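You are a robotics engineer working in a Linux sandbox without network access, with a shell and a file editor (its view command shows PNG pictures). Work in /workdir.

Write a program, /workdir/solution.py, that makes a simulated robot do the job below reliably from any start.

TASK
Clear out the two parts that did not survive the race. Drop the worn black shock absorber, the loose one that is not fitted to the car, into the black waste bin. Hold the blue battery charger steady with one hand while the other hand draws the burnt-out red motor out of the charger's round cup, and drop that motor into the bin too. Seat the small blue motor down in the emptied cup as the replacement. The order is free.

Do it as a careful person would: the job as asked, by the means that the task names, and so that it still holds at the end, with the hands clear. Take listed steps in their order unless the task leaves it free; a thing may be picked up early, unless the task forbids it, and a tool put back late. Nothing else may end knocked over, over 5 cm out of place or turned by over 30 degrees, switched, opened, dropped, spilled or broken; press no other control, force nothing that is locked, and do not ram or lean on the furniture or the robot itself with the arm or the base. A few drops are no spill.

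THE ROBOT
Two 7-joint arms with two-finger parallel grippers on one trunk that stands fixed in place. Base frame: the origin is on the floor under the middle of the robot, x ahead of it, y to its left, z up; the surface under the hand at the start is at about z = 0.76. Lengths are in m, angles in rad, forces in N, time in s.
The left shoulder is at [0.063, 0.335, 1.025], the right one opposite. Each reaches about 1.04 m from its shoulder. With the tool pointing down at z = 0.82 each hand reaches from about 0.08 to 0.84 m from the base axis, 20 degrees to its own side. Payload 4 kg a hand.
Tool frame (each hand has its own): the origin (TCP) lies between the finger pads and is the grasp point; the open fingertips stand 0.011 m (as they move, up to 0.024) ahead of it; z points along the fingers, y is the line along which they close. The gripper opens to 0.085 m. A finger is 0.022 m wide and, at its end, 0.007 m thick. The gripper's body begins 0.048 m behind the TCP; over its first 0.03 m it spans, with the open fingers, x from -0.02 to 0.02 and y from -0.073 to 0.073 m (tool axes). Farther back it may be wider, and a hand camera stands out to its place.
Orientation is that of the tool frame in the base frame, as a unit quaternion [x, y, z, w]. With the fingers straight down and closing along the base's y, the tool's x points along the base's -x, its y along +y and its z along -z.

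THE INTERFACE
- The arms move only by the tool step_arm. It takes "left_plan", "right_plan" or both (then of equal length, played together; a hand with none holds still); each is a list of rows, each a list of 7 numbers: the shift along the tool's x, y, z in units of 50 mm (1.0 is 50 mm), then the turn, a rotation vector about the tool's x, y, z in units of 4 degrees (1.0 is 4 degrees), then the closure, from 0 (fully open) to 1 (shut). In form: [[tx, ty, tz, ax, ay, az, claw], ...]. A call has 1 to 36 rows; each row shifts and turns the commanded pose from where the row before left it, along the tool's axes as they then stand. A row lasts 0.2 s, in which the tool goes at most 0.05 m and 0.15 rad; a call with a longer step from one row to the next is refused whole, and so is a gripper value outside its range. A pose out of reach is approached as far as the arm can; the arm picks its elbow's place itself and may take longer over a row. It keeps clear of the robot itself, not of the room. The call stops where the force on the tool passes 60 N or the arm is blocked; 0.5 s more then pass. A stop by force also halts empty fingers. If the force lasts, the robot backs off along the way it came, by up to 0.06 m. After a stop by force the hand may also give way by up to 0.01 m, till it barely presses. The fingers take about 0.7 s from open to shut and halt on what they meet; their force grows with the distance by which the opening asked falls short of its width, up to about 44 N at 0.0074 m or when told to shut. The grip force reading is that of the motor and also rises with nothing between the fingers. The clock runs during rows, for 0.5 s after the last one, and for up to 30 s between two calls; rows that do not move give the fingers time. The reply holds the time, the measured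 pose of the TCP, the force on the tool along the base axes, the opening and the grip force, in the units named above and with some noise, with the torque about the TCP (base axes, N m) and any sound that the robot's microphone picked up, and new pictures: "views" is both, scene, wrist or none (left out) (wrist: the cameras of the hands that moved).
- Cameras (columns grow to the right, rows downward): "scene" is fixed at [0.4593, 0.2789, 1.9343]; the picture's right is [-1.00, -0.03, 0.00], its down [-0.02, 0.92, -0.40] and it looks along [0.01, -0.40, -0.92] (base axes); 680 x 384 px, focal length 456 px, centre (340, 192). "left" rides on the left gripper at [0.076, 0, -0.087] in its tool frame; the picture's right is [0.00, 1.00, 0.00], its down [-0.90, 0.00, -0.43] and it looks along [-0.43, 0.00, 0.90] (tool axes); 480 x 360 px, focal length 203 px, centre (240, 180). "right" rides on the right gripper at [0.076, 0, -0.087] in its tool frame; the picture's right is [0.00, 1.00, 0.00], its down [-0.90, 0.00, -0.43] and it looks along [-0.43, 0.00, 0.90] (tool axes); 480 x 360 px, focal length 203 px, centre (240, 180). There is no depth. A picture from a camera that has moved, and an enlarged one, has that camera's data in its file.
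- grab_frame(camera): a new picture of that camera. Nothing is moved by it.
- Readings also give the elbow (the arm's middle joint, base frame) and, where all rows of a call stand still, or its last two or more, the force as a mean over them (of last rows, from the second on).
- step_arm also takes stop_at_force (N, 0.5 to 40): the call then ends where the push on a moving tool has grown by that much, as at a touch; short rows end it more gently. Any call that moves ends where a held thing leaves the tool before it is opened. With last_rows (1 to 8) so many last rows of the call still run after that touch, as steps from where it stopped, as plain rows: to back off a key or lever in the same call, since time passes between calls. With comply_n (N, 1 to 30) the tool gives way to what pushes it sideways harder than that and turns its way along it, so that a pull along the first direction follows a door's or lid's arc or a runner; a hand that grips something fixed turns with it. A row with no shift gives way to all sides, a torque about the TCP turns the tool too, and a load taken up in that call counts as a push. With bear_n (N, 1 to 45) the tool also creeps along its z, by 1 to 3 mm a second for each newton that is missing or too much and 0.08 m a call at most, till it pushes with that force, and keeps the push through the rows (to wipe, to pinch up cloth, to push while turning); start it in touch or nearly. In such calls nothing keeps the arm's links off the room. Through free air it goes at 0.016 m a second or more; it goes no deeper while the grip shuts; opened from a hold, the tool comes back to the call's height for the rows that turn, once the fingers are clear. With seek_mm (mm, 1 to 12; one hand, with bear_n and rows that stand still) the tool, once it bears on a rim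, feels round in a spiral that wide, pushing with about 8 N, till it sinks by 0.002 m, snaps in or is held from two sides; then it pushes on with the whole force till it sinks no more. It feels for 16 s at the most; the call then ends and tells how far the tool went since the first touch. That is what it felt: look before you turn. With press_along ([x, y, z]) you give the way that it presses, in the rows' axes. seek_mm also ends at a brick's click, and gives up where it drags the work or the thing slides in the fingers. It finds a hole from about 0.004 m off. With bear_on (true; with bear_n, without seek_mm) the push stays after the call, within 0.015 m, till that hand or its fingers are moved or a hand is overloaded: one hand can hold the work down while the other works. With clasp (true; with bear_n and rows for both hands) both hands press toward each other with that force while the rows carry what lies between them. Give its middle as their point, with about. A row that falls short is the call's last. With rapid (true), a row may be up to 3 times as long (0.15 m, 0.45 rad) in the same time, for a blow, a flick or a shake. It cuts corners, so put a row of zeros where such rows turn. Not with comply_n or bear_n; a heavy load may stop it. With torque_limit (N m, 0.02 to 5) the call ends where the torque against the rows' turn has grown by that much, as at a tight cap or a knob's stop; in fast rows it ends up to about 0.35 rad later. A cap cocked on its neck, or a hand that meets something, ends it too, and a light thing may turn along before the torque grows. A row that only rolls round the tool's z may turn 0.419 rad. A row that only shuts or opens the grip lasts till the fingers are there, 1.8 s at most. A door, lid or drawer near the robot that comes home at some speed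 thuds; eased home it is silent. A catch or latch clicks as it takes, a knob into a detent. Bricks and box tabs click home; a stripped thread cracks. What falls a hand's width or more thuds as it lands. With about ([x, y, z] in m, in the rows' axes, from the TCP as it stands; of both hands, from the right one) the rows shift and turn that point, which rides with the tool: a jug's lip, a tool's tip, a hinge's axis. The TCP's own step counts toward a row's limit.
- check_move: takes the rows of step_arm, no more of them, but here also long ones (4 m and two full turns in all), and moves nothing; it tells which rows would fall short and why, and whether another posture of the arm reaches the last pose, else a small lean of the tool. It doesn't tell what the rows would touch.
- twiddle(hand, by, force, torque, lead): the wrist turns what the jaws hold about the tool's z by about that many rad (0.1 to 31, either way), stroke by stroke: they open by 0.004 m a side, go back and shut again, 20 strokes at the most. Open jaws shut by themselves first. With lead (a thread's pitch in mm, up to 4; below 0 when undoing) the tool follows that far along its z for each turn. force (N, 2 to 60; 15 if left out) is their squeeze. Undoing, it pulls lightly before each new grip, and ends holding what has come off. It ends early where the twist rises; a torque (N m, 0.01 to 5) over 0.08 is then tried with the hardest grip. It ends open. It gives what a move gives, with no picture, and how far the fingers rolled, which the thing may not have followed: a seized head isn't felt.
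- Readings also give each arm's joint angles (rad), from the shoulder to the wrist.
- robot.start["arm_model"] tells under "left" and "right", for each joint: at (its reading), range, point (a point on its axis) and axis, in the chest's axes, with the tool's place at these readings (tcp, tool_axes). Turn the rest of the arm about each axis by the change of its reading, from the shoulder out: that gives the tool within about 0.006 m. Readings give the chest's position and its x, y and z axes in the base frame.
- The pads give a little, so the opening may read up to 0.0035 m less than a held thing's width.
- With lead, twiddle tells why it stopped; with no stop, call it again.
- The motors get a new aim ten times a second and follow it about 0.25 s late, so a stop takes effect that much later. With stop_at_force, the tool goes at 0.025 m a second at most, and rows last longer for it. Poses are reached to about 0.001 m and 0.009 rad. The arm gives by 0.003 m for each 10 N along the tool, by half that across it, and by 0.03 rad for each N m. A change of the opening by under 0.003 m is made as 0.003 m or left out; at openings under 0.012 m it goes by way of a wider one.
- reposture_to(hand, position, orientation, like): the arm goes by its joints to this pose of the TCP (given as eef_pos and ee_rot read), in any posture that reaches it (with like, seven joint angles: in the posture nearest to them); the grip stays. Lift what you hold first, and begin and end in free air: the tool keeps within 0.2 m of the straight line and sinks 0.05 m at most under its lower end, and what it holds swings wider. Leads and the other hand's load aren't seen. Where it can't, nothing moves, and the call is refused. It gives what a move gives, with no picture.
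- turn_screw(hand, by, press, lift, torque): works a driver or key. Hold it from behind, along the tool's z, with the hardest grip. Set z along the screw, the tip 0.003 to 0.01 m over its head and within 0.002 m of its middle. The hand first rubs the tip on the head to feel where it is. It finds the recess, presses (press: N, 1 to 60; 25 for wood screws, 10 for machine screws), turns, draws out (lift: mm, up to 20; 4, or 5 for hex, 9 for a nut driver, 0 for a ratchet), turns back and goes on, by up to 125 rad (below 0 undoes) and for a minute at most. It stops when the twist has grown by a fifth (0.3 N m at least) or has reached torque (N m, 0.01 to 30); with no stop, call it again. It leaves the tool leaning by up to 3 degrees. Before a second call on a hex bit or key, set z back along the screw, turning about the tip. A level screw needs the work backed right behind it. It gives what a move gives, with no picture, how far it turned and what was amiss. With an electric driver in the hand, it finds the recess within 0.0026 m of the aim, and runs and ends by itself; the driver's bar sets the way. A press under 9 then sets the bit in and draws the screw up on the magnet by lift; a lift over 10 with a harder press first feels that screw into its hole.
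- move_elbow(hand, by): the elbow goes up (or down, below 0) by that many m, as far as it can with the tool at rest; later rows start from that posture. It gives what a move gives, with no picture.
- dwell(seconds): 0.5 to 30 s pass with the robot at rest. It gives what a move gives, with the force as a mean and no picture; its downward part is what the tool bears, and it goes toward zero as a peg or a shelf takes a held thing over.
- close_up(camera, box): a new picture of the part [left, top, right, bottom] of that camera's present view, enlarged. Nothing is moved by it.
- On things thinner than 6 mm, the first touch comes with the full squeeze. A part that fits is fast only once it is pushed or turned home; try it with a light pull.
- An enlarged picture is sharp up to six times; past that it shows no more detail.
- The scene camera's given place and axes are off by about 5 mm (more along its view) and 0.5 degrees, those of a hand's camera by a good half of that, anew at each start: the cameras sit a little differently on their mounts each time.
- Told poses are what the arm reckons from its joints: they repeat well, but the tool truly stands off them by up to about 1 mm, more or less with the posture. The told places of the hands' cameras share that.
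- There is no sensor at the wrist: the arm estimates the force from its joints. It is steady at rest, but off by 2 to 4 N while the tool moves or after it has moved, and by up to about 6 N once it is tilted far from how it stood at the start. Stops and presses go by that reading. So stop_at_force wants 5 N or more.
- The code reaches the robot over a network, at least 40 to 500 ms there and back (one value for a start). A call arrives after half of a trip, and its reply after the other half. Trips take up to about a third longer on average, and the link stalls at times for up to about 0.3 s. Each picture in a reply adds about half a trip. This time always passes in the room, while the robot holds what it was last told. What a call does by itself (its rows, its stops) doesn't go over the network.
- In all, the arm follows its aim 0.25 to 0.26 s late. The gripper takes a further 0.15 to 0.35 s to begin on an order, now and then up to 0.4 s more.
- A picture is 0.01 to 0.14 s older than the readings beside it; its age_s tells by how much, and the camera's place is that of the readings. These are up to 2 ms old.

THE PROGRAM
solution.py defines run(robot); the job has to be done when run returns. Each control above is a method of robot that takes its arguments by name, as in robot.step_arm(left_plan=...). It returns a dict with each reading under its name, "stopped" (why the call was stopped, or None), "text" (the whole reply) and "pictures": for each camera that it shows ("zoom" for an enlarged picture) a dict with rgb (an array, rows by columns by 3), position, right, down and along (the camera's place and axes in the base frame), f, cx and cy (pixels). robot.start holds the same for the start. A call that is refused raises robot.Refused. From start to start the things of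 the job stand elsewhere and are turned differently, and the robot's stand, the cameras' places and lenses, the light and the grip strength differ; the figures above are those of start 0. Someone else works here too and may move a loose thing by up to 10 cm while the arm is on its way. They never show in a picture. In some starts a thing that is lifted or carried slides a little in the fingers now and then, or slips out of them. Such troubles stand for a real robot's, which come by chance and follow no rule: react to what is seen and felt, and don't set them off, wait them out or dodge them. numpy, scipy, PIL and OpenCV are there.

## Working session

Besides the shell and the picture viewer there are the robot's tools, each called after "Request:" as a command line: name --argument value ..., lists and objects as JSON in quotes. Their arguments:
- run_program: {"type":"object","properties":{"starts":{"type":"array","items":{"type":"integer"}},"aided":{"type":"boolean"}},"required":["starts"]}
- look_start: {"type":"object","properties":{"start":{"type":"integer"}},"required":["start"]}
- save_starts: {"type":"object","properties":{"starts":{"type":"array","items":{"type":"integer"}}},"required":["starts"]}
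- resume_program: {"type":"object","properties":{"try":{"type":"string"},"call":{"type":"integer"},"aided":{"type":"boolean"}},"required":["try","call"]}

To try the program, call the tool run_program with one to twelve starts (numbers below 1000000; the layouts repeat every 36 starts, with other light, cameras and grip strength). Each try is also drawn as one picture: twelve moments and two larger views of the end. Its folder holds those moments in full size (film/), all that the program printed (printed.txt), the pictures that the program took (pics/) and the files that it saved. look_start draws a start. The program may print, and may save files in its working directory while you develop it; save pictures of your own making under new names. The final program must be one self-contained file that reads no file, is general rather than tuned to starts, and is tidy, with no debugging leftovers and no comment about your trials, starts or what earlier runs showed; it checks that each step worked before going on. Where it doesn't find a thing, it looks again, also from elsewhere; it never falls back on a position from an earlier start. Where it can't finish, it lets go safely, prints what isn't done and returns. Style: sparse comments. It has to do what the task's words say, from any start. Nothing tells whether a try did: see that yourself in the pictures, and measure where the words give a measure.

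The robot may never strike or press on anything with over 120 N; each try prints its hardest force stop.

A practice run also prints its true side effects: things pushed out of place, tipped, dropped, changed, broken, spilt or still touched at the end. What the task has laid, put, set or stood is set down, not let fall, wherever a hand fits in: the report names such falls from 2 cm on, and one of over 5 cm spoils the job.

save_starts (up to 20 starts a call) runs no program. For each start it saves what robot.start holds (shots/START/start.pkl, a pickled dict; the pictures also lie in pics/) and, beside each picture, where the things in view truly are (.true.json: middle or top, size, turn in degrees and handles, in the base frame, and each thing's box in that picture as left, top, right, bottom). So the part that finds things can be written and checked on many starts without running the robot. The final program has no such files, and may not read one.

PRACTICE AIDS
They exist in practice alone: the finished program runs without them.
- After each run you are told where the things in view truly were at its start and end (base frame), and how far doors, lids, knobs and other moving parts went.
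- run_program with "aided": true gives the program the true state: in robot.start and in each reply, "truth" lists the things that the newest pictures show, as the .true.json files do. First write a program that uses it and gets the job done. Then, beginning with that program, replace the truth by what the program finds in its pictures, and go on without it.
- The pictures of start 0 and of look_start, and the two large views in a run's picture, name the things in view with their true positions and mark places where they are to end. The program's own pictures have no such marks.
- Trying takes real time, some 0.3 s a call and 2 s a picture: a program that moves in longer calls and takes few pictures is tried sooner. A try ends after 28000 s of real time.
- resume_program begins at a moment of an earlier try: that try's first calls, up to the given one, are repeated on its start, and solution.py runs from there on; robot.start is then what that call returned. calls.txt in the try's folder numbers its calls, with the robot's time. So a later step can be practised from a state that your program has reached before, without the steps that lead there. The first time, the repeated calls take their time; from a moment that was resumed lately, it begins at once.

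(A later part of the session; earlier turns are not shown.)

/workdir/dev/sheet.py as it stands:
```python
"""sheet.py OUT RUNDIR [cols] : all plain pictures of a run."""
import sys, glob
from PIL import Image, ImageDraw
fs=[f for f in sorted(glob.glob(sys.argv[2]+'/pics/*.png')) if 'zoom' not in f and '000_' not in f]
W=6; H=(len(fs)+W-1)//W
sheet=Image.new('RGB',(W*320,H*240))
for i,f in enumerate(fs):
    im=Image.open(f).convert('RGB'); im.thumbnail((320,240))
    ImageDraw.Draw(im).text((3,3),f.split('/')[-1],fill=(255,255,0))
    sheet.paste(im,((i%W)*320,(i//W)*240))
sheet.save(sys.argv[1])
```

Request:
run_program --starts '[720002,726233,732464,738695,744926,751157,757388,763619,769850,776081,782312,788543]'

```text
start 720002: the program ran to its end; ended at 175 s after 92 calls; force stops 0; side effects: none; picture: runs/054_start720002/film.png
truly, at the start (base frame, m): shock absorber middle [0.834, -0.028, 0.781], turned -90.0 degrees; waste bin middle [0.317, -0.235, 0.895], turned -164.0 degrees; battery charger middle [0.464, 0.124, 0.79], turned -157.0 degrees; electric motor middle [0.405, 0.123, 0.829], turned -157.0 degrees; electric motor middle [0.877, 0.17, 0.8], turned -43.0 degrees; charger motor cup top [0.405, 0.123, 0.802], turned -157.0 degrees; charger plug middle [0.462, -0.033, 0.781], turned -90.0 degrees; battery charger cord middle [0.401, -0.009, 0.78]; charger start key middle [0.438, 0.173, 0.802], slid to -0.0 (shut 0.0, open 0.002)
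truly, at the end (base frame, m): waste bin middle [0.317, -0.237, 0.895], turned -164.0 degrees; battery charger middle [0.464, 0.124, 0.79], turned -157.0 degrees; electric motor middle [0.406, 0.123, 0.829], turned -1.0 degrees; charger motor cup top [0.405, 0.123, 0.802], turned -157.0 degrees; spray bottle trigger middle [0.835, -0.472, 0.985], turned to -0.0 degrees (shut 0.0, open 20.0); oil bottle cap middle [0.755, -0.48, 0.863], turned -90.0 degrees; charger mode dial middle [0.484, 0.191, 0.81], turned to 0.0 degrees (shut 0.0, open 120.0); motor shaft middle [0.406, 0.123, 0.836], turned to 0.0 degrees (shut 0.0, open 360.0); measuring cup middle [0.67, -0.475, 0.79], turned -90.0 degrees; charger start key middle [0.438, 0.172, 0.802], slid to -0.0 (shut 0.0, open 0.002); battery pack middle [0.575, -0.51, 0.771], turned -87.0 degrees; shock oil bottle middle [0.755, -0.48, 0.814], turned -90.0 degrees; battery pack middle [0.505, -0.52, 0.771], turned -94.0 degrees
truly, parts that move: charger start key slides from 0 (shut) to 2 (open) mm: -0 at the start, -0 to -0 on the way, -0 at the end; motor shaft turns from 0 (shut) to 360 (open) degrees: -0 at the start, -0 to 5.2 on the way, 0 at the end; charger mode dial turns from 0 (shut) to 120 (open) degrees: 0 at the start, 0 to 0 on the way, 0 at the end; front right car wheel turns from 0 (shut) to 360 (open) degrees: -0 at the start, -0 to -0 on the way, -0 at the end; front suspension arm turns from 0 (shut) to 6 (open) degrees: -0 at the start, -0 to -0 on the way, -0 at the end; right steering hub turns from -18 (shut) to 18 (open) degrees: -0 at the start, -0 to -0 on the way, -0 at the end; spray bottle trigger turns from 0 (shut) to 20 (open) degrees: -0 at the start, -0 to -0 on the way, -0 at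 the end; front left car wheel turns from 0 (shut) to 360 (open) degrees: -0 at the start, -0 to -0 on the way, -0 at the end
Done: the shock absorber and the red motor are in the bin, and the blue motor is in the cup.

start 726233: the program ran to its end; ended at 314 s after 172 calls; force stops 0; side effects: none; picture: runs/054_start726233/film.png
truly, at the start (base frame, m): shock absorber middle [0.834, -0.178, 0.781], turned -90.0 degrees; waste bin middle [0.324, -0.306, 0.895], turned 156.0 degrees; battery charger middle [0.601, -0.013, 0.79], turned 131.0 degrees; electric motor middle [0.582, 0.043, 0.829], turned 131.0 degrees; electric motor middle [0.961, 0.116, 0.8], turned 144.0 degrees; charger motor cup top [0.582, 0.043, 0.802], turned 131.0 degrees
truly, at the end (base frame, m): shock absorber middle [0.306, -0.333, 0.772], turned -27.0 degrees; waste bin middle [0.331, -0.314, 0.895], turned 156.0 degrees; battery charger middle [0.601, -0.013, 0.79], turned 131.0 degrees; electric motor middle [0.316, -0.376, 0.782], turned -159.0 degrees; electric motor middle [0.583, 0.043, 0.829], turned 149.0 degrees; charger motor cup top [0.582, 0.043, 0.802], turned 131.0 degrees; motor shaft middle [0.583, 0.043, 0.836], turned to 0.0 degrees (shut 0.0, open 360.0); upper washers drawer middle [0.93, 0.219, 1.008], slid to 0.0 (shut 0.0, open 0.125); charger start key middle [0.639, 0.027, 0.802], slid to -0.0 (shut 0.0, open 0.002); charger mode dial middle [0.671, -0.012, 0.81], turned to 0.0 degrees (shut 0.0, open 120.0); upper wheel nuts drawer middle [0.93, 0.316, 1.008], slid to 0.0 (shut 0.0, open 0.125); lower washers drawer middle [0.93, 0.219, 0.935], slid to 0.0 (shut 0.0, open 0.125); sponge middle [0.59, 0.28, 0.776]
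truly, parts that move: charger mode dial turns from 0 (shut) to 120 (open) degrees: 0 at the start, 0 to 0 on the way, 0 at the end; charger start key slides from 0 (shut) to 2 (open) mm: -0 at the start, -0 to -0 on the way, -0 at the end; lower washers drawer slides from 0 (shut) to 125 (open) mm: 0 at the start, 0 to 0 on the way, 0 at the end; motor shaft turns from 0 (shut) to 360 (open) degrees: -0 at the start, -7.7 to -0 on the way, 0 at the end; front right car wheel turns from 0 (shut) to 360 (open) degrees: -0 at the start, -0 to -0 on the way, -0 at the end; right steering hub turns from -18 (shut) to 18 (open) degrees: -0 at the start, -0 to -0 on the way, -0 at the end; front suspension arm turns from 0 (shut) to 6 (open) degrees: -0 at the start, -0 to -0 on the way, -0 at the end; front left car wheel turns from 0 (shut) to 360 (open) degrees: -0 at the start, -0 to -0 on the way, -0 at the end
Done: the shock absorber and the red motor are in the bin, and the blue motor is in the cup.

start 732464: the program ran to its end; ended at 195 s after 101 calls; force stops 0; side effects: none; picture: runs/054_start732464/film.png
truly, at the start (base frame, m): shock absorber middle [0.516, 0.028, 0.781], turned 90.0 degrees; waste bin middle [0.947, 0.228, 0.895], turned -104.0 degrees; battery charger middle [0.749, -0.161, 0.79], turned 135.0 degrees; electric motor middle [0.726, -0.107, 0.829], turned 135.0 degrees; electric motor middle [0.408, -0.275, 0.8], turned 28.0 degrees; charger motor cup top [0.726, -0.107, 0.802], turned 135.0 degrees; upper washers drawer middle [0.42, -0.369, 1.008], slid to 0.0 (shut 0.0, open 0.125); lower washers drawer middle [0.42, -0.369, 0.935], slid to 0.0 (shut 0.0, open 0.125); upper wheel nuts drawer middle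 [0.42, -0.466, 1.008], slid to 0.0 (shut 0.0, open 0.125); hex driver middle [0.363, -0.139, 0.849], turned 86.0 degrees; hex driver middle [0.365, -0.119, 0.849], turned 86.0 degrees; hex driver middle [0.367, -0.099, 0.849], turned 86.0 degrees; hex driver middle [0.373, -0.017, 0.849], turned 86.0 degrees; lower wheel nuts drawer middle [0.42, -0.466, 0.935], slid to 0.0 (shut 0.0, open 0.125); upper bearings drawer middle [0.42, -0.369, 0.862], slid to 0.0 (shut 0.0, open 0.125); hex driver middle [0.368, -0.078, 0.849], turned 86.0 degrees
truly, at the end (base frame, m): shock absorber middle [1.005, 0.261, 0.772], turned -64.0 degrees; waste bin middle [0.947, 0.211, 0.895], turned -104.0 degrees; battery charger middle [0.749, -0.161, 0.79], turned 135.0 degrees; electric motor middle [0.962, 0.222, 0.782], turned -173.0 degrees; electric motor middle [0.726, -0.109, 0.829], turned 76.0 degrees; charger motor cup top [0.726, -0.107, 0.802], turned 135.0 degrees; upper washers drawer middle [0.42, -0.369, 1.008], slid to 0.0 (shut 0.0, open 0.125)
truly, parts that move: upper washers drawer slides from 0 (shut) to 125 (open) mm: 0 at the start, 0 to 0 on the way, 0 at the end; lower washers drawer slides from 0 (shut) to 125 (open) mm: 0 at the start, 0 to 0 on the way, 0 at the end; upper wheel nuts drawer slides from 0 (shut) to 125 (open) mm: 0 at the start, 0 to 0 on the way, 0 at the end; lower wheel nuts drawer slides from 0 (shut) to 125 (open) mm: 0 at the start, 0 to 0 on the way, 0 at the end; upper bearings drawer slides from 0 (shut) to 125 (open) mm: 0 at the start, 0 to 0 on the way, 0 at the end; charger mode dial turns from 0 (shut) to 120 (open) degrees: 0 at the start, 0 to 0 on the way, 0 at the end; motor shaft turns from 0 (shut) to 360 (open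) degrees: -0 at the start, -0 to 5.6 on the way, 0 at the end; charger start key slides from 0 (shut) to 2 (open) mm: -0 at the start, -0 to -0 on the way, -0 at the end
Done: the shock absorber and the red motor are in the bin, and the blue motor is in the cup.

start 738695: the program ran to its end; ended at 230 s after 127 calls; force stops 0; side effects: none; picture: runs/054_start738695/film.png
truly, at the start (base frame, m): shock absorber middle [0.884, -0.078, 0.781], turned -90.0 degrees; waste bin middle [0.393, -0.214, 0.895], turned 35.0 degrees; battery charger middle [0.593, 0.116, 0.79], turned -50.0 degrees; electric motor middle [0.611, 0.06, 0.829], turned -50.0 degrees; electric motor middle [0.86, 0.194, 0.8], turned -19.0 degrees; charger motor cup top [0.611, 0.06, 0.802], turned -50.0 degrees
truly, at the end (base frame, m): waste bin middle [0.39, -0.222, 0.895], turned 35.0 degrees; battery charger middle [0.593, 0.116, 0.79], turned -50.0 degrees; electric motor middle [0.396, -0.23, 0.782], turned -27.0 degrees; electric motor middle [0.611, 0.06, 0.829], turned -15.0 degrees; charger motor cup top [0.611, 0.06, 0.802], turned -50.0 degrees; motor shaft middle [0.611, 0.06, 0.836], turned to 0.0 degrees (shut 0.0, open 360.0); charger mode dial middle [0.523, 0.116, 0.81], turned to 0.0 degrees (shut 0.0, open 120.0); charger start key middle [0.554, 0.077, 0.802], slid to -0.0 (shut 0.0, open 0.002); front right car wheel middle [0.706, -0.177, 0.793], turned to -0.0 degrees (shut 0.0, open 360.0); front suspension arm middle [0.701, -0.212, 0.782], turned to -0.0 degrees (shut 0.0, open 6.0)
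truly, parts that move: lower washers drawer slides from 0 (shut) to 125 (open) mm: 0 at the start, 0 to 0 on the way, 0 at the end; upper washers drawer slides from 0 (shut) to 125 (open) mm: 0 at the start, 0 to 0 on the way, 0 at the end; upper bearings drawer slides from 0 (shut) to 125 (open) mm: 0 at the start, 0 to 0 on the way, 0 at the end; lower bearings drawer slides from 0 (shut) to 125 (open) mm: 0 at the start, 0 to 0 on the way, 0 at the end; motor shaft turns from 0 (shut) to 360 (open) degrees: -0 at the start, -0.4 to -0 on the way, 0 at the end; charger mode dial turns from 0 (shut) to 120 (open) degrees: 0 at the start, 0 to 0 on the way, 0 at the end; motor shaft turns from 0 (shut) to 360 (open) degrees: -0 at the start, -0 to -0 on the way, -0 at the end; charger start key slides from 0 (shut) to 2 (open) mm: -0 at the start, -0 to -0 on the way, -0 at the end
Done: the shock absorber and the red motor are in the bin, and the blue motor is in the cup.

start 744926: the program ran to its end; ended at 189 s after 97 calls; force stops 0; side effects: none; picture: runs/054_start744926/film.png
truly, at the start (base frame, m): shock absorber middle [0.834, -0.128, 0.781], turned -90.0 degrees; waste bin middle [0.318, -0.157, 0.895], turned -116.0 degrees; battery charger middle [0.475, 0.121, 0.79], turned -95.0 degrees; electric motor middle [0.448, 0.068, 0.829], turned -95.0 degrees; electric motor middle [0.815, 0.158, 0.8], turned 116.0 degrees; charger motor cup top [0.448, 0.068, 0.802], turned -95.0 degrees
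truly, at the end (base frame, m): shock absorber middle [0.331, -0.165, 0.772], turned -2.0 degrees; waste bin middle [0.318, -0.158, 0.895], turned -116.0 degrees; battery charger middle [0.475, 0.121, 0.79], turned -95.0 degrees; electric motor middle [0.337, -0.222, 0.791], turned -143.0 degrees; electric motor middle [0.448, 0.068, 0.829], turned 116.0 degrees; charger motor cup top [0.448, 0.068, 0.802], turned -95.0 degrees; motor shaft middle [0.448, 0.068, 0.836], turned to -0.0 degrees (shut 0.0, open 360.0); upper washers drawer middle [0.93, 0.269, 1.008], slid to 0.0 (shut 0.0, open 0.125); charger mode dial middle [0.426, 0.171, 0.81], turned to 0.0 degrees (shut 0.0, open 120.0); charger start key middle [0.42, 0.121, 0.802], slid to -0.0 (shut 0.0, open 0.002); charger plug middle [0.559, -0.005, 0.781], turned -89.0 degrees
truly, parts that move: lower washers drawer slides from 0 (shut) to 125 (open) mm: 0 at the start, 0 to 0 on the way, 0 at the end; upper washers drawer slides from 0 (shut) to 125 (open) mm: 0 at the start, 0 to 0 on the way, 0 at the end; upper bearings drawer slides from 0 (shut) to 125 (open) mm: 0 at the start, 0 to 0 on the way, 0 at the end; lower bearings drawer slides from 0 (shut) to 125 (open) mm: 0 at the start, 0 to 0 on the way, 0 at the end; lower wheel nuts drawer slides from 0 (shut) to 125 (open) mm: 0 at the start, 0 to 0 on the way, 0 at the end; motor shaft turns from 0 (shut) to 360 (open) degrees: 0 at the start, 0 to 0.6 on the way, -0 at the end; charger mode dial turns from 0 (shut) to 120 (open) degrees: 0 at the start, 0 to 0 on the way, 0 at the end; charger start key slides from 0 (shut) to 2 (open) mm: -0 at the start, -0 to -0 on the way, -0 at the end
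Done: the shock absorber and the red motor are in the bin, and the blue motor is in the cup.

start 751157: the program ran to its end; ended at 183 s after 100 calls; force stops 0; side effects: none; picture: runs/054_start751157/film.png
truly, at the start (base frame, m): shock absorber middle [0.516, 0.128, 0.781], turned 90.0 degrees; waste bin middle [0.957, 0.159, 0.895], turned -30.0 degrees; battery charger middle [0.7, -0.08, 0.79], turned 90.0 degrees; electric motor middle [0.722, -0.025, 0.829], turned 90.0 degrees; electric motor middle [0.369, -0.178, 0.8], turned -167.0 degrees; charger motor cup top [0.722, -0.025, 0.802], turned 90.0 degrees; upper washers drawer middle [0.42, -0.269, 1.008], slid to 0.0 (shut 0.0, open 0.125); lower washers drawer middle [0.42, -0.269, 0.935], slid to 0.0 (shut 0.0, open 0.125); upper wheel nuts drawer middle [0.42, -0.366, 1.008], slid to 0.0 (shut 0.0, open 0.125); lower wheel nuts drawer middle [0.42, -0.366, 0.935], slid to 0.0 (shut 0.0, open 0.125); upper bearings drawer middle [0.42, -0.269, 0.862], slid to 0.0 (shut 0.0, open 0.125); hex driver middle [0.373, 0.083, 0.849], turned 85.0 degrees; hex driver middle [0.371, 0.062, 0.849], turned 85.0 degrees; hex driver middle [0.363, -0.039, 0.849], turned 85.0 degrees; hex driver middle [0.37, 0.042, 0.849], turned 85.0 degrees; hex driver middle [0.365, -0.019, 0.849], turned 85.0 degrees
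truly, at the end (base frame, m): shock absorber middle [0.919, 0.181, 0.772], turned -91.0 degrees; waste bin middle [0.958, 0.155, 0.895], turned -31.0 degrees; battery charger middle [0.7, -0.08, 0.79], turned 90.0 degrees; electric motor middle [0.968, 0.109, 0.782], turned 164.0 degrees; electric motor middle [0.722, -0.026, 0.829], turned -171.0 degrees; charger motor cup top [0.722, -0.025, 0.802], turned 90.0 degrees; upper washers drawer middle [0.42, -0.269, 1.008], slid to 0.0 (shut 0.0, open 0.125); lower washers drawer middle [0.42, -0.269, 0.935], slid to 0.0 (shut 0.0, open 0.125)
truly, parts that move: upper washers drawer slides from 0 (shut) to 125 (open) mm: 0 at the start, 0 to 0 on the way, 0 at the end; lower washers drawer slides from 0 (shut) to 125 (open) mm: 0 at the start, 0 to 0 on the way, 0 at the end; upper wheel nuts drawer slides from 0 (shut) to 125 (open) mm: 0 at the start, 0 to 0 on the way, 0 at the end; lower wheel nuts drawer slides from 0 (shut) to 125 (open) mm: 0 at the start, 0 to 0 on the way, 0 at the end; upper bearings drawer slides from 0 (shut) to 125 (open) mm: 0 at the start, 0 to 0 on the way, 0 at the end; motor shaft turns from 0 (shut) to 360 (open) degrees: 0 at the start, 0 to 5.1 on the way, 0 at the end; charger mode dial turns from 0 (shut) to 120 (open) degrees: 0 at the start, 0 to 0 on the way, 0 at the end; charger start key slides from 0 (shut) to 2 (open) mm: -0 at the start, -0 to -0 on the way, -0 at the end
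Done: the shock absorber and the red motor are in the bin, and the blue motor is in the cup.

start 757388: the program ran to its end; ended at 247 s after 110 calls; force stops 0; side effects: none; picture: runs/054_start757388/film.png
truly, at the start (base frame, m): shock absorber middle [0.834, -0.128, 0.781], turned -90.0 degrees; waste bin middle [0.407, -0.223, 0.895], turned -116.0 degrees; battery charger middle [0.514, 0.046, 0.79], turned -180.0 degrees; electric motor middle [0.459, 0.068, 0.829], turned -180.0 degrees; electric motor middle [0.948, 0.14, 0.8], turned -78.0 degrees; charger motor cup top [0.459, 0.068, 0.802], turned -180.0 degrees
truly, at the end (base frame, m): shock absorber middle [0.384, -0.199, 0.772], turned 35.0 degrees; waste bin middle [0.407, -0.223, 0.895], turned -116.0 degrees; battery charger middle [0.514, 0.046, 0.79], turned -180.0 degrees; electric motor middle [0.413, -0.227, 0.782], turned 96.0 degrees; electric motor middle [0.459, 0.067, 0.829], turned -173.0 degrees; spray bottle trigger middle [0.835, -0.572, 0.985], turned to -0.0 degrees (shut 0.0, open 20.0)
truly, parts that move: lower washers drawer slides from 0 (shut) to 125 (open) mm: 0 at the start, 0 to 0 on the way, 0 at the end; motor shaft turns from 0 (shut) to 360 (open) degrees: -0 at the start, -0 to -0 on the way, -0 at the end; charger mode dial turns from 0 (shut) to 120 (open) degrees: 0 at the start, 0 to 0 on the way, 0 at the end; charger start key slides from 0 (shut) to 2 (open) mm: -0 at the start, -0 to -0 on the way, -0 at the end; motor shaft turns from 0 (shut) to 360 (open) degrees: 0 at the start, 0 to 0 on the way, 0 at the end; motor shaft turns from 0 (shut) to 360 (open) degrees: -0 at the start, -0 to -0 on the way, -0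 at the end; front right car wheel turns from 0 (shut) to 360 (open) degrees: -0 at the start, -0 to -0 on the way, -0 at the end; right steering hub turns from -18 (shut) to 18 (open) degrees: -0 at the start, -0 to -0 on the way, -0 at the end
Done: the shock absorber and the red motor are in the bin, and the blue motor is in the cup.

start 763619: the program ran to its end; ended at 188 s after 102 calls; force stops 0; side effects: connector was pushed out of place; caliper was pushed out of place; picture: runs/054_start763619/film.png
truly, at the start (base frame, m): shock absorber middle [0.884, -0.128, 0.781], turned -90.0 degrees; waste bin middle [0.369, -0.281, 0.895], turned 20.0 degrees; battery charger middle [0.6, 0.036, 0.79], turned -107.0 degrees; electric motor middle [0.563, -0.01, 0.829], turned -107.0 degrees; electric motor middle [0.857, 0.106, 0.8], turned 171.0 degrees; charger motor cup top [0.563, -0.01, 0.802], turned -107.0 degrees
truly, at the end (base frame, m): waste bin middle [0.368, -0.283, 0.895], turned 20.0 degrees; battery charger middle [0.6, 0.036, 0.79], turned -107.0 degrees; electric motor middle [0.563, -0.01, 0.829], turned 172.0 degrees; charger motor cup top [0.563, -0.01, 0.802], turned -107.0 degrees; charger mode dial middle [0.561, 0.095, 0.81], turned to 0.0 degrees (shut 0.0, open 120.0); motor shaft middle [0.563, -0.01, 0.836], turned to 0.0 degrees (shut 0.0, open 360.0); charger start key middle [0.546, 0.047, 0.802], slid to -0.0 (shut 0.0, open 0.002); battery pack middle [0.555, -0.62, 0.771], turned -94.0 degrees
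truly, parts that move: lower washers drawer slides from 0 (shut) to 125 (open) mm: 0 at the start, 0 to 0 on the way, 0 at the end; upper washers drawer slides from 0 (shut) to 125 (open) mm: 0 at the start, 0 to 0 on the way, 0 at the end; upper bearings drawer slides from 0 (shut) to 125 (open) mm: 0 at the start, 0 to 0 on the way, 0 at the end; lower bearings drawer slides from 0 (shut) to 125 (open) mm: 0 at the start, 0 to 0 on the way, 0 at the end; motor shaft turns from 0 (shut) to 360 (open) degrees: -0 at the start, -0 to 4.4 on the way, 0 at the end; charger mode dial turns from 0 (shut) to 120 (open) degrees: 0 at the start, 0 to 0 on the way, 0 at the end; charger start key slides from 0 (shut) to 2 (open) mm: -0 at the start, -0 to -0 on the way, -0 at the end; motor shaft turns from 0 (shut) to 360 (open) degrees: 0 at the start, 0 to 0 on the way, 0 at the end
Done: the shock absorber and the red motor are in the bin, and the blue motor is in the cup.

start 769850: the program ran to its end; ended at 302 s after 156 calls; force stops 0; side effects: none; picture: runs/054_start769850/film.png
truly, at the start (base frame, m): shock absorber middle [0.834, -0.028, 0.781], turned -90.0 degrees; waste bin middle [0.423, -0.206, 0.895], turned 95.0 degrees; battery charger middle [0.45, 0.201, 0.79], turned 126.0 degrees; electric motor middle [0.436, 0.258, 0.829], turned 126.0 degrees; electric motor middle [0.966, 0.23, 0.8], turned 64.0 degrees; charger motor cup top [0.436, 0.259, 0.802], turned 126.0 degrees
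truly, at the end (base frame, m): shock absorber middle [0.426, -0.209, 0.772], turned -84.0 degrees; waste bin middle [0.423, -0.204, 0.895], turned 95.0 degrees; battery charger middle [0.45, 0.201, 0.79], turned 126.0 degrees; electric motor middle [0.423, -0.139, 0.792], turned 143.0 degrees; electric motor middle [0.436, 0.259, 0.829], turned 119.0 degrees; charger mode dial middle [0.521, 0.196, 0.81], turned to 0.0 degrees (shut 0.0, open 120.0); motor shaft middle [0.436, 0.259, 0.836], turned to -0.0 degrees (shut 0.0, open 360.0); charger start key middle [0.492, 0.237, 0.802], slid to -0.0 (shut 0.0, open 0.002)
truly, parts that move: charger mode dial turns from 0 (shut) to 120 (open) degrees: 0 at the start, 0 to 0 on the way, 0 at the end; charger start key slides from 0 (shut) to 2 (open) mm: -0 at the start, -0 to -0 on the way, -0 at the end; upper washers drawer slides from 0 (shut) to 125 (open) mm: 0 at the start, 0 to 0 on the way, 0 at the end; upper wheel nuts drawer slides from 0 (shut) to 125 (open) mm: 0 at the start, 0 to 0 on the way, 0 at the end; front right car wheel turns from 0 (shut) to 360 (open) degrees: -0 at the start, -0 to -0 on the way, -0 at the end; front suspension arm turns from 0 (shut) to 6 (open) degrees: -0 at the start, -0 to -0 on the way, -0 at the end; front suspension arm turns from 0 (shut) to 6 (open) degrees: -0 at the start, -0 to -0 on the way, -0 at the end; motor shaft turns from 0 (shut) to 360 (open) degrees: 0 at the start, -0.3 to 0 on the way, -0 at the end
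Done: the shock absorber and the red motor are in the bin, and the blue motor is in the cup.

start 776081: the program ran to its end; ended at 174 s after 97 calls; force stops 0; side effects: none; picture: runs/054_start776081/film.png
truly, at the start (base frame, m): shock absorber middle [0.834, 0.322, 0.781], turned -90.0 degrees; waste bin middle [0.292, 0.123, 0.895], turned 23.0 degrees; battery charger middle [0.625, 0.47, 0.79], turned 159.0 degrees; electric motor middle [0.581, 0.51, 0.829], turned 159.0 degrees; electric motor middle [0.987, 0.623, 0.8], turned -31.0 degrees; charger motor cup top [0.581, 0.51, 0.802], turned 159.0 degrees
truly, at the end (base frame, m): waste bin middle [0.291, 0.122, 0.895], turned 22.0 degrees; battery charger middle [0.625, 0.467, 0.79], turned 158.0 degrees; electric motor middle [0.246, 0.102, 0.782], turned -61.0 degrees; electric motor middle [0.582, 0.507, 0.829], turned 50.0 degrees; charger motor cup top [0.582, 0.508, 0.802], turned 158.0 degrees; spray bottle trigger middle [0.835, -0.122, 0.985], turned to -0.0 degrees (shut 0.0, open 20.0); oil bottle cap middle [0.755, -0.13, 0.863], turned -90.0 degrees; measuring cup middle [0.67, -0.125, 0.79], turned -90.0 degrees; battery pack middle [0.575, -0.16, 0.771], turned -87.0 degrees; shock oil bottle middle [0.755, -0.13, 0.814], turned -90.0 degrees; battery pack middle [0.505, -0.17, 0.771], turned -94.0 degrees; spray bottle middle [0.872, -0.122, 0.895], turned 0.0 degrees
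truly, parts that move: charger mode dial turns from 0 (shut) to 120 (open) degrees: 0 at the start, 0 to 0 on the way, 0 at the end; front right car wheel turns from 0 (shut) to 360 (open) degrees: -0 at the start, -0 to -0 on the way, -0 at the end; front suspension arm turns from 0 (shut) to 6 (open) degrees: -0 at the start, -0 to -0 on the way, -0 at the end; charger start key slides from 0 (shut) to 2 (open) mm: -0 at the start, -0 to -0 on the way, -0 at the end; motor shaft turns from 0 (shut) to 360 (open) degrees: -0 at the start, -0 to 3.2 on the way, 0 at the end; right steering hub turns from -18 (shut) to 18 (open) degrees: -0 at the start, -0 to -0 on the way, -0 at the end; rear right car wheel turns from 0 (shut) to 360 (open) degrees: -0 at the start, -0 to -0 on the way, -0 at the end; upper washers drawer slides from 0 (shut) to 125 (open) mm: 0 at the start, 0 to 0 on the way, 0 at the end
Done: the shock absorber and the red motor are in the bin, and the blue motor is in the cup.

start 782312: the program ran to its end; ended at 189 s after 96 calls; force stops 0; side effects: none; picture: runs/054_start782312/film.png
truly, at the start (base frame, m): shock absorber middle [0.834, -0.078, 0.781], turned -90.0 degrees; waste bin middle [0.345, -0.193, 0.895], turned -141.0 degrees; battery charger middle [0.483, 0.11, 0.79], turned -118.0 degrees; electric motor middle [0.438, 0.072, 0.829], turned -118.0 degrees; electric motor middle [0.902, 0.189, 0.8], turned -168.0 degrees; charger motor cup top [0.438, 0.072, 0.802], turned -118.0 degrees; charger mode dial middle [0.456, 0.175, 0.81], turned to 0.0 degrees (shut 0.0, open 120.0); charger start key middle [0.432, 0.131, 0.802], slid to -0.0 (shut 0.0, open 0.002)
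truly, at the end (base frame, m): waste bin middle [0.344, -0.194, 0.895], turned -141.0 degrees; battery charger middle [0.483, 0.11, 0.79], turned -118.0 degrees; electric motor middle [0.439, 0.072, 0.829], turned -169.0 degrees; charger motor cup top [0.438, 0.071, 0.802], turned -118.0 degrees; spray bottle trigger middle [0.835, -0.522, 0.985], turned to -0.0 degrees (shut 0.0, open 20.0); oil bottle cap middle [0.755, -0.53, 0.863], turned -90.0 degrees; motor shaft middle [0.439, 0.072, 0.836], turned to -0.0 degrees (shut 0.0, open 360.0); charger mode dial middle [0.456, 0.175, 0.81], turned to 0.0 degrees (shut 0.0, open 120.0); measuring cup middle [0.67, -0.525, 0.79], turned -90.0 degrees; charger start key middle [0.432, 0.131, 0.802], slid to -0.0 (shut 0.0, open 0.002); upper washers drawer middle [0.93, 0.319, 1.008], slid to 0.0 (shut 0.0, open 0.125); shock oil bottle middle [0.755, -0.53, 0.814], turned -90.0 degrees; battery pack middle [0.575, -0.56, 0.771], turned -87.0 degrees; battery pack middle [0.505, -0.57, 0.771], turned -94.0 degrees; spray bottle middle [0.872, -0.522, 0.895], turned 0.0 degrees
truly, parts that move: charger mode dial turns from 0 (shut) to 120 (open) degrees: 0 at the start, 0 to 0 on the way, 0 at the end; charger start key slides from 0 (shut) to 2 (open) mm: -0 at the start, -0 to -0 on the way, -0 at the end; motor shaft turns from 0 (shut) to 360 (open) degrees: 0 at the start, 0 to 3.8 on the way, -0 at the end; front right car wheel turns from 0 (shut) to 360 (open) degrees: -0 at the start, -0 to -0 on the way, -0 at the end; motor shaft turns from 0 (shut) to 360 (open) degrees: 0 at the start, 0 to 0 on the way, 0 at the end; motor shaft turns from 0 (shut) to 360 (open) degrees: 0 at the start, 0 to 0 on the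 way, 0 at the end; front left car wheel turns from 0 (shut) to 360 (open) degrees: -0 at the start, -0 to -0 on the way, -0 at the end; spur gear turns from 0 (shut) to 360 (open) degrees: -0 at the start, -0 to -0 on the way, -0 at the end
Done: the shock absorber and the red motor are in the bin, and the blue motor is in the cup.

start 788543: the program ran to its end; ended at 153 s after 93 calls; force stops 0; side effects: none; picture: runs/054_start788543/film.png
truly, at the start (base frame, m): shock absorber middle [0.934, -0.078, 0.781], turned -90.0 degrees; waste bin middle [0.466, -0.209, 0.895], turned -72.0 degrees; battery charger middle [0.665, 0.076, 0.79], turned 8.0 degrees; electric motor middle [0.723, 0.062, 0.829], turned 8.0 degrees; electric motor middle [0.998, 0.159, 0.8], turned -22.0 degrees; charger motor cup top [0.723, 0.061, 0.802], turned 8.0 degrees
truly, at the end (base frame, m): shock absorber middle [0.444, -0.257, 0.772], turned 63.0 degrees; waste bin middle [0.466, -0.209, 0.895], turned -72.0 degrees; battery charger middle [0.665, 0.076, 0.79], turned 8.0 degrees; electric motor middle [0.503, -0.243, 0.782], turned 27.0 degrees; electric motor middle [0.724, 0.06, 0.829], turned -27.0 degrees; charger motor cup top [0.723, 0.061, 0.802], turned 8.0 degrees; motor shaft middle [0.724, 0.06, 0.836], turned to -0.0 degrees (shut 0.0, open 360.0); charger mode dial middle [0.628, 0.016, 0.81], turned to 0.0 degrees (shut 0.0, open 120.0); charger start key middle [0.677, 0.022, 0.802], slid to -0.0 (shut 0.0, open 0.002)
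truly, parts that move: charger start key slides from 0 (shut) to 2 (open) mm: -0 at the start, -0 to -0 on the way, -0 at the end; motor shaft turns from 0 (shut) to 360 (open) degrees: -0 at the start, -0 to 0.4 on the way, -0 at the end; motor shaft turns from 0 (shut) to 360 (open) degrees: -0 at the start, -0 to -0 on the way, -0 at the end; motor shaft turns from 0 (shut) to 360 (open) degrees: 0 at the start, 0 to 0 on the way, 0 at the end; charger mode dial turns from 0 (shut) to 120 (open) degrees: 0 at the start, 0 to 0 on the way, 0 at the end; front right car wheel turns from 0 (shut) to 360 (open) degrees: -0 at the start, -0 to -0 on the way, -0 at the end; front suspension arm turns from 0 (shut) to 6 (open) degrees: -0 at the start, -0 to -0 on the way, -0 at the end; front suspension arm turns from 0 (shut) to 6 (open) degrees: -0 at the start, -0 to -0 on the way, -0 at the end
Done: the shock absorber and the red motor are in the bin, and the blue motor is in the cup.
```

```bash
cd /workdir; grep -c dwell runs/054_*/calls.txt; python dev/sheet.py v/s763.png runs/054_start763619; sed -n 45,85p runs/054_start763619/calls.txt | tr '\n' ';'; for d in runs/*/; do s=${d##*start}; s=${s%/}; if [ $((s % 36)) = 23 ]; then echo $d; fi; done
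```

```text
runs/054_start720002/calls.txt:0
runs/054_start726233/calls.txt:3
runs/054_start732464/calls.txt:0
runs/054_start738695/calls.txt:1
runs/054_start744926/calls.txt:0
runs/054_start751157/calls.txt:0
runs/054_start757388/calls.txt:0
runs/054_start763619/calls.txt:0
runs/054_start769850/calls.txt:3
runs/054_start776081/calls.txt:0
runs/054_start782312/calls.txt:0
runs/054_start788543/calls.txt:0
45 77.8 s step_arm;46 79.4 s step_arm;47 82.7 s reposture_to;48 82.9 s grab_frame;49 83.5 s close_up;50 87.4 s step_arm;51 91.3 s reposture_to;52 92.2 s step_arm;53 92.4 s grab_frame;54 92.8 s close_up;55 96.2 s reposture_to;56 97.4 s reposture_to;57 98.3 s step_arm;58 98.6 s grab_frame;59 100.8 s step_arm;60 101.0 s grab_frame;61 103.5 s step_arm;62 105.0 s step_arm;63 107.2 s step_arm;64 107.3 s grab_frame;65 112.9 s reposture_to;66 119.9 s step_arm;67 120.2 s grab_frame;68 123.3 s step_arm;69 124.8 s step_arm;70 125.9 s step_arm;71 128.0 s step_arm;72 128.2 s grab_frame;73 129.9 s step_arm;74 139.5 s step_arm;75 141.1 s reposture_to;76 144.1 s reposture_to;77 145.8 s step_arm;78 146.0 s grab_frame;79 146.5 s close_up;80 152.6 s reposture_to;81 153.5 s step_arm;82 153.7 s grab_frame;83 154.1 s close_up;84 158.9 s step_arm;85 159.1 s grab_frame;runs/017_start23/
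runs/020_start23/
runs/030_start131/
runs/031_start131/
runs/032_start131/
runs/034_start167/
runs/037_start233195/
runs/038_start131/
runs/039_start131/
runs/040_start131/
runs/041_start131/
runs/042_start131/
runs/047_start691619/
runs/054_start763619/
```

View /workdir/v/s763.png

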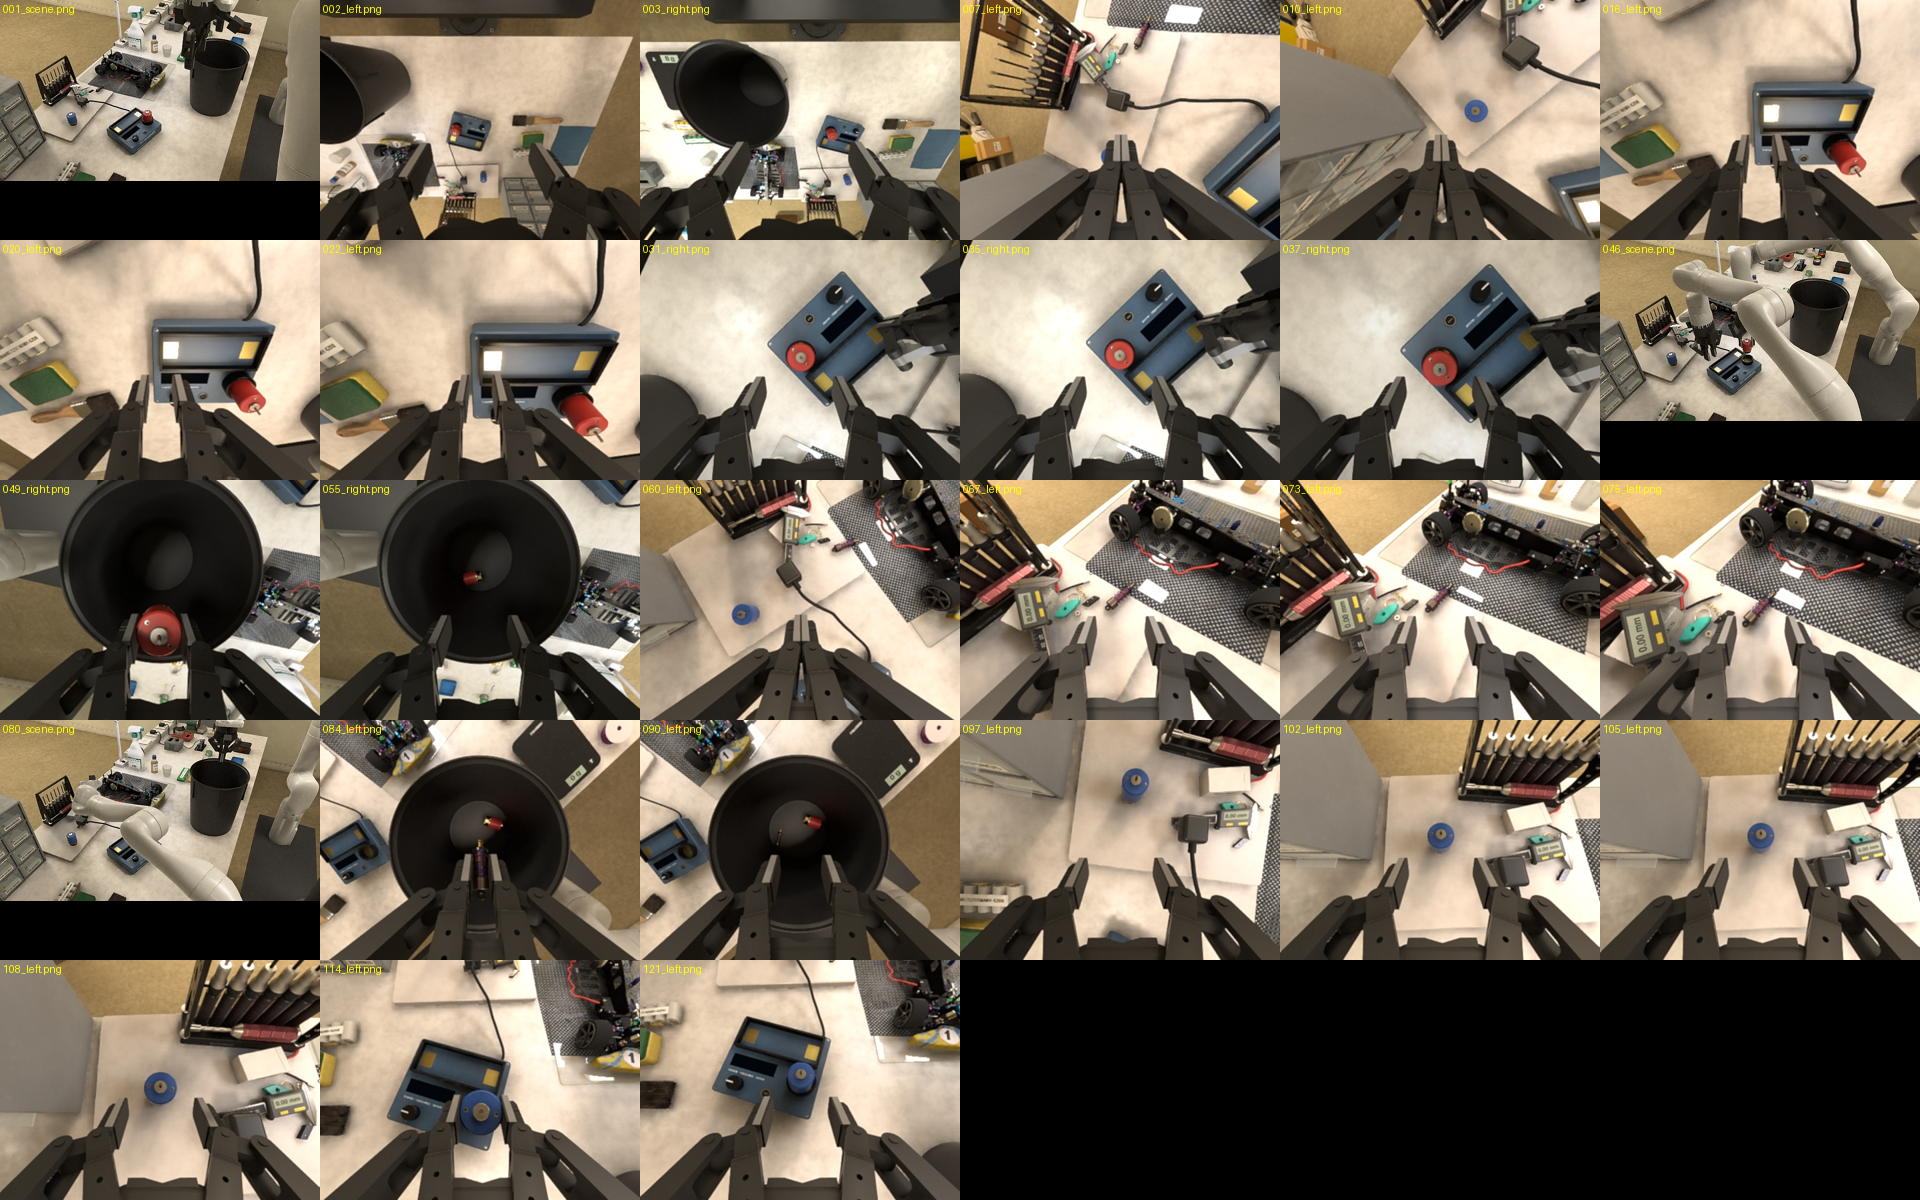

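```bash
cd /workdir; sed -n 1,175p dev/p1_model.py
```

```text
"""Bins the worn shock absorber and the red motor, and seats the blue motor in the charger's cup."""
import contextlib
import itertools

import cv2
import numpy as np
from scipy.sparse.csgraph import dijkstra
from scipy.spatial.transform import Rotation

HANDS = ("left", "right")
UP = np.array([0.0, 0.0, 1.0])
TABLE_Z, BOARD_Z, PLATE_Z = 0.76, 0.773, 0.765
OPEN = 0.085
CAMERA = np.array([0.076, 0.0, -0.087])
NAMES = {"red": "red motor", "blue": "blue motor", "shock": "shock absorber", "bin": "waste bin",
         "charger": "charger", "bench": "bench"}

BIN_RADIUS, BIN_FOOT_RADIUS, BIN_TOP = 0.12, 0.097, 1.03
MOTOR_RADIUS, MOTOR_CAN, MOTOR_SHAFT = 0.018, 0.05, 0.066
SHOCK_RADIUS, SHOCK_LENGTH = 0.008, 0.061

# The charger, in its own frame.
DECK_Z, CUP_FLOOR_Z, CUP_RIM_Z, TRAY_RIM_Z = 0.8, 0.802, 0.82, 0.812
DECK = (-0.085, 0.085, -0.075, 0.075)
CUP, DIAL, KEY = np.array([[0.055, -0.022], [-0.045, -0.055], [0.005, -0.056]])
TRAY_WALLS = ((-0.075, 0.075, 0.008, 0.012), (-0.075, 0.075, 0.064, 0.068),
              (-0.075, -0.071, 0.008, 0.068), (0.071, 0.075, 0.008, 0.068))

# The bench, from the middle of its pit board. Solids are (x0, x1, y0, y1, top).
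TABLE = (-0.71, 0.13, -1.5, 0.585)
BOARD, PLATE, BOARD_YAW = (-0.13, 0.13, -0.164, 0.164), (-0.333, 0.1, -0.515, -0.182), 0.038
# The ends of each edge of the dark mat under the car, and the direction of its lighter side.
MAT_EDGES = np.array([[(-0.255, -0.1785), (-0.11, -0.17), (0, 1)], [(-0.11, -0.17), (0.02, -0.1682), (0, 1)],
                      [(-0.2668, -0.184), (-0.268, -0.21), (-1, 0)], [(0.0342, -0.184), (0.0342, -0.24), (1, 0)]])
CALIPER = ((-0.005, 0.06, -0.11, -0.03, 0.812), (-0.04, 0.0, -0.052, -0.022, 0.806), (-0.069, -0.04, -0.035, -0.011, 0.806))
FIXTURES = (
    (-0.046, 0.126, 0.191, 0.596, 1.06),  # drawer cabinet
    (0.054, 0.128, -0.136, 0.042, 0.83), (0.07, 0.112, -0.136, 0.042, 0.95),  # tool stand
    (-0.032, 0.015, -0.136, -0.07, 0.78),  # small parts
    (-0.275, -0.205, -0.43, -0.24, 0.826), (-0.012, 0.06, -0.452, -0.262, 0.826),  # car
    (-0.315, 0.065, -0.39, -0.28, 0.864), (-0.21, 0.0, -0.42, -0.25, 0.79),
    (-0.075, 0.04, -0.63, -0.57, 1.03), (-0.158, -0.112, -0.63, -0.585, 0.872),  # bottles
    (-0.25, -0.19, -0.632, -0.572, 0.82), (-0.41, -0.29, -0.72, -0.568, 0.784),  # cup, packs
    (-0.68, -0.465, -0.718, -0.548, 0.785), (-0.7, 0.13, -1.5, -0.74, 0.9),  # scale, far tools
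    (-0.335, -0.195, 0.222, 0.365, 0.793), (-0.425, -0.36, 0.195, 0.428, 0.777),  # sponge, brush
    (-0.365, -0.115, 0.405, 0.59, 0.764),  # cloth
)
LAMP_RING = (-0.068, -0.446, 0.11, 1.225, 1.265)
LAMP_ARM = ((0.06, -0.56, 0.77), (0.088, -0.601, 1.056), (0.2, -0.471, 1.27), (0.03, -0.455, 1.25))


def unit(v):
    return v / np.linalg.norm(v, axis=-1, keepdims=True)


def turn(axis, angle):
    return Rotation.from_rotvec(np.multiply.outer(angle, axis)).as_matrix()


def heading(angle):
    return np.stack([np.cos(angle), np.sin(angle), np.zeros_like(angle)], -1)


def leaning(azimuth, tilt, roll=0.0):
    """Tool axes with the fingers tilted from straight down toward the azimuth, camera outward."""
    return turn(UP, azimuth) @ turn([0, -1, 0], tilt) @ np.diag([1.0, -1, -1]) @ turn(UP, roll)


def upright(x, y, z, yaw=0.0):
    """A pose is a position and a rotation."""
    return np.array([x, y, z]), turn(UP, yaw)


def yaw_of(pose):
    return np.arctan2(pose[1][1, 0], pose[1][0, 0])


def placed(pose, xy):
    return np.asarray(xy) @ pose[1][:2, :2].T + pose[0][:2]


def local(pose, points):
    return (points[..., :2] - pose[0][:2]) @ pose[1][:2, :2]


def ramp(x, zero, one):
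    return np.clip((x - zero) / (one - zero), 0, 1)


def grid(*ranges):
    return [g.ravel() for g in np.meshgrid(*ranges, indexing="ij")]


def within(rect, xy, margin=0.0):
    x, y = xy[..., 0], xy[..., 1]
    return (x > rect[0] - margin) & (x < rect[1] + margin) & (y > rect[2] - margin) & (y < rect[3] + margin)


def box(pose, x0, x1, y0, y1, top, bottom=0.7):
    middle = placed(pose, [(x0 + x1) / 2, (y0 + y1) / 2])
    return [*middle, yaw_of(pose), (x1 - x0) / 2, (y1 - y0) / 2, 0.0, bottom, top]


def post(xy, radius, top, bottom=0.7):
    return [xy[0], xy[1], 0.0, 0.0, 0.0, radius, bottom, top]


def distance_to(solids, points):
    """Distance from each point to the nearest of the upright boxes, posts and tubes (radius below 0)."""
    x, y, z = (np.ascontiguousarray(points[..., i], np.float32) for i in range(3))
    nearest = np.full(x.shape, 9.0, np.float32)
    for cx, cy, yaw, hx, hy, radius, bottom, top in np.asarray(solids, np.float32):
        c, s, dx, dy = np.cos(yaw), np.sin(yaw), x - cx, y - cy
        u, v = np.abs(c * dx + s * dy) - hx, np.abs(c * dy - s * dx) - hy
        side = np.sqrt(np.maximum(u, 0) ** 2 + np.maximum(v, 0) ** 2) + np.minimum(np.maximum(u, v), 0) - abs(radius)
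        side = side if radius >= 0 else np.abs(side) - 0.012
        over = np.maximum(z - top, bottom - z)
        outside = np.sqrt(np.maximum(side, 0) ** 2 + np.maximum(over, 0) ** 2)
        np.minimum(nearest, outside + np.minimum(np.maximum(side, over), 0), out=nearest)
    return nearest


def board_of(bench):
    return bench[0], bench[1] @ turn(UP, BOARD_YAW)


def bench_solids(pose):
    board = np.add(BOARD, [-0.002, 0.002, -0.002, 0.002])
    solids = [box(pose, *TABLE, TABLE_Z), box(board_of(pose), *board, BOARD_Z), box(board_of(pose), *PLATE, PLATE_Z)]
    solids += [box(pose, *fixture) for fixture in FIXTURES + CALIPER]
    solids.append(post(placed(pose, LAMP_RING[:2]), LAMP_RING[2], LAMP_RING[4], LAMP_RING[3]))
    for a, b in itertools.pairwise(np.array(LAMP_ARM)):
        solids += [post(placed(pose, p[:2]), 0.03, p[2] + 0.03, p[2] - 0.03) for p in np.linspace(a, b, 6)[1:]]
    return solids


def bin_solids(pose):
    return [post(pose[0], BIN_RADIUS + 0.004, BIN_TOP, 0.88), post(pose[0], 0.112, 0.88, 0.82), post(pose[0], 0.104, 0.82)]


def bin_wall_solids(pose):
    return [post(pose[0], -0.117, BIN_TOP + 0.005, 0.97), post(pose[0], -0.112, 0.97, 0.9), post(pose[0], -0.106, 0.9)]


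def charger_solids(pose):
    return [box(pose, *DECK, DECK_Z), *(box(pose, *wall, TRAY_RIM_Z) for wall in TRAY_WALLS),
            post(placed(pose, CUP), 0.024, CUP_RIM_Z), post(placed(pose, DIAL), 0.014, 0.82),
            post(placed(pose, KEY), 0.012, 0.81)]


def motor_solids(pose):
    base, axis = pose[0], pose[1][:, 2]
    if axis[2] > 0.95:
        return [post(base, MOTOR_RADIUS, base[2] + MOTOR_CAN), post(base, 0.005, base[2] + MOTOR_SHAFT)]
    level, run = upright(*base, np.arctan2(axis[1], axis[0])), np.hypot(*axis[:2])
    top = base[2] + MOTOR_RADIUS * run + max(0, axis[2]) * MOTOR_CAN
    return [box(level, 0, MOTOR_CAN * run, -MOTOR_RADIUS, MOTOR_RADIUS, top - 0.008),
            box(level, 0, MOTOR_CAN * run, -0.012, 0.012, top)]


def shock_solids(pose):
    return [post(pose[0] + pose[1][:, 2] * along, radius, pose[0][2] + radius) for along, radius in
            ((-0.027, 0.003), (-0.016, 0.008), (-0.008, 0.007), (0, 0.007), (0.008, 0.007), (0.014, 0.007), (0.027, 0.003))]


SOLIDS = {"bench": bench_solids, "bin": bin_solids, "charger": charger_solids,
          "red": motor_solids, "blue": motor_solids, "shock": shock_solids}


def tip_reach(width):
    """How far the fingertips stand ahead of the TCP at this opening."""
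    return np.sqrt(0.0575 ** 2 - (0.037 - (OPEN - width) / 2) ** 2) - 0.033


def hand_balls(width):
```

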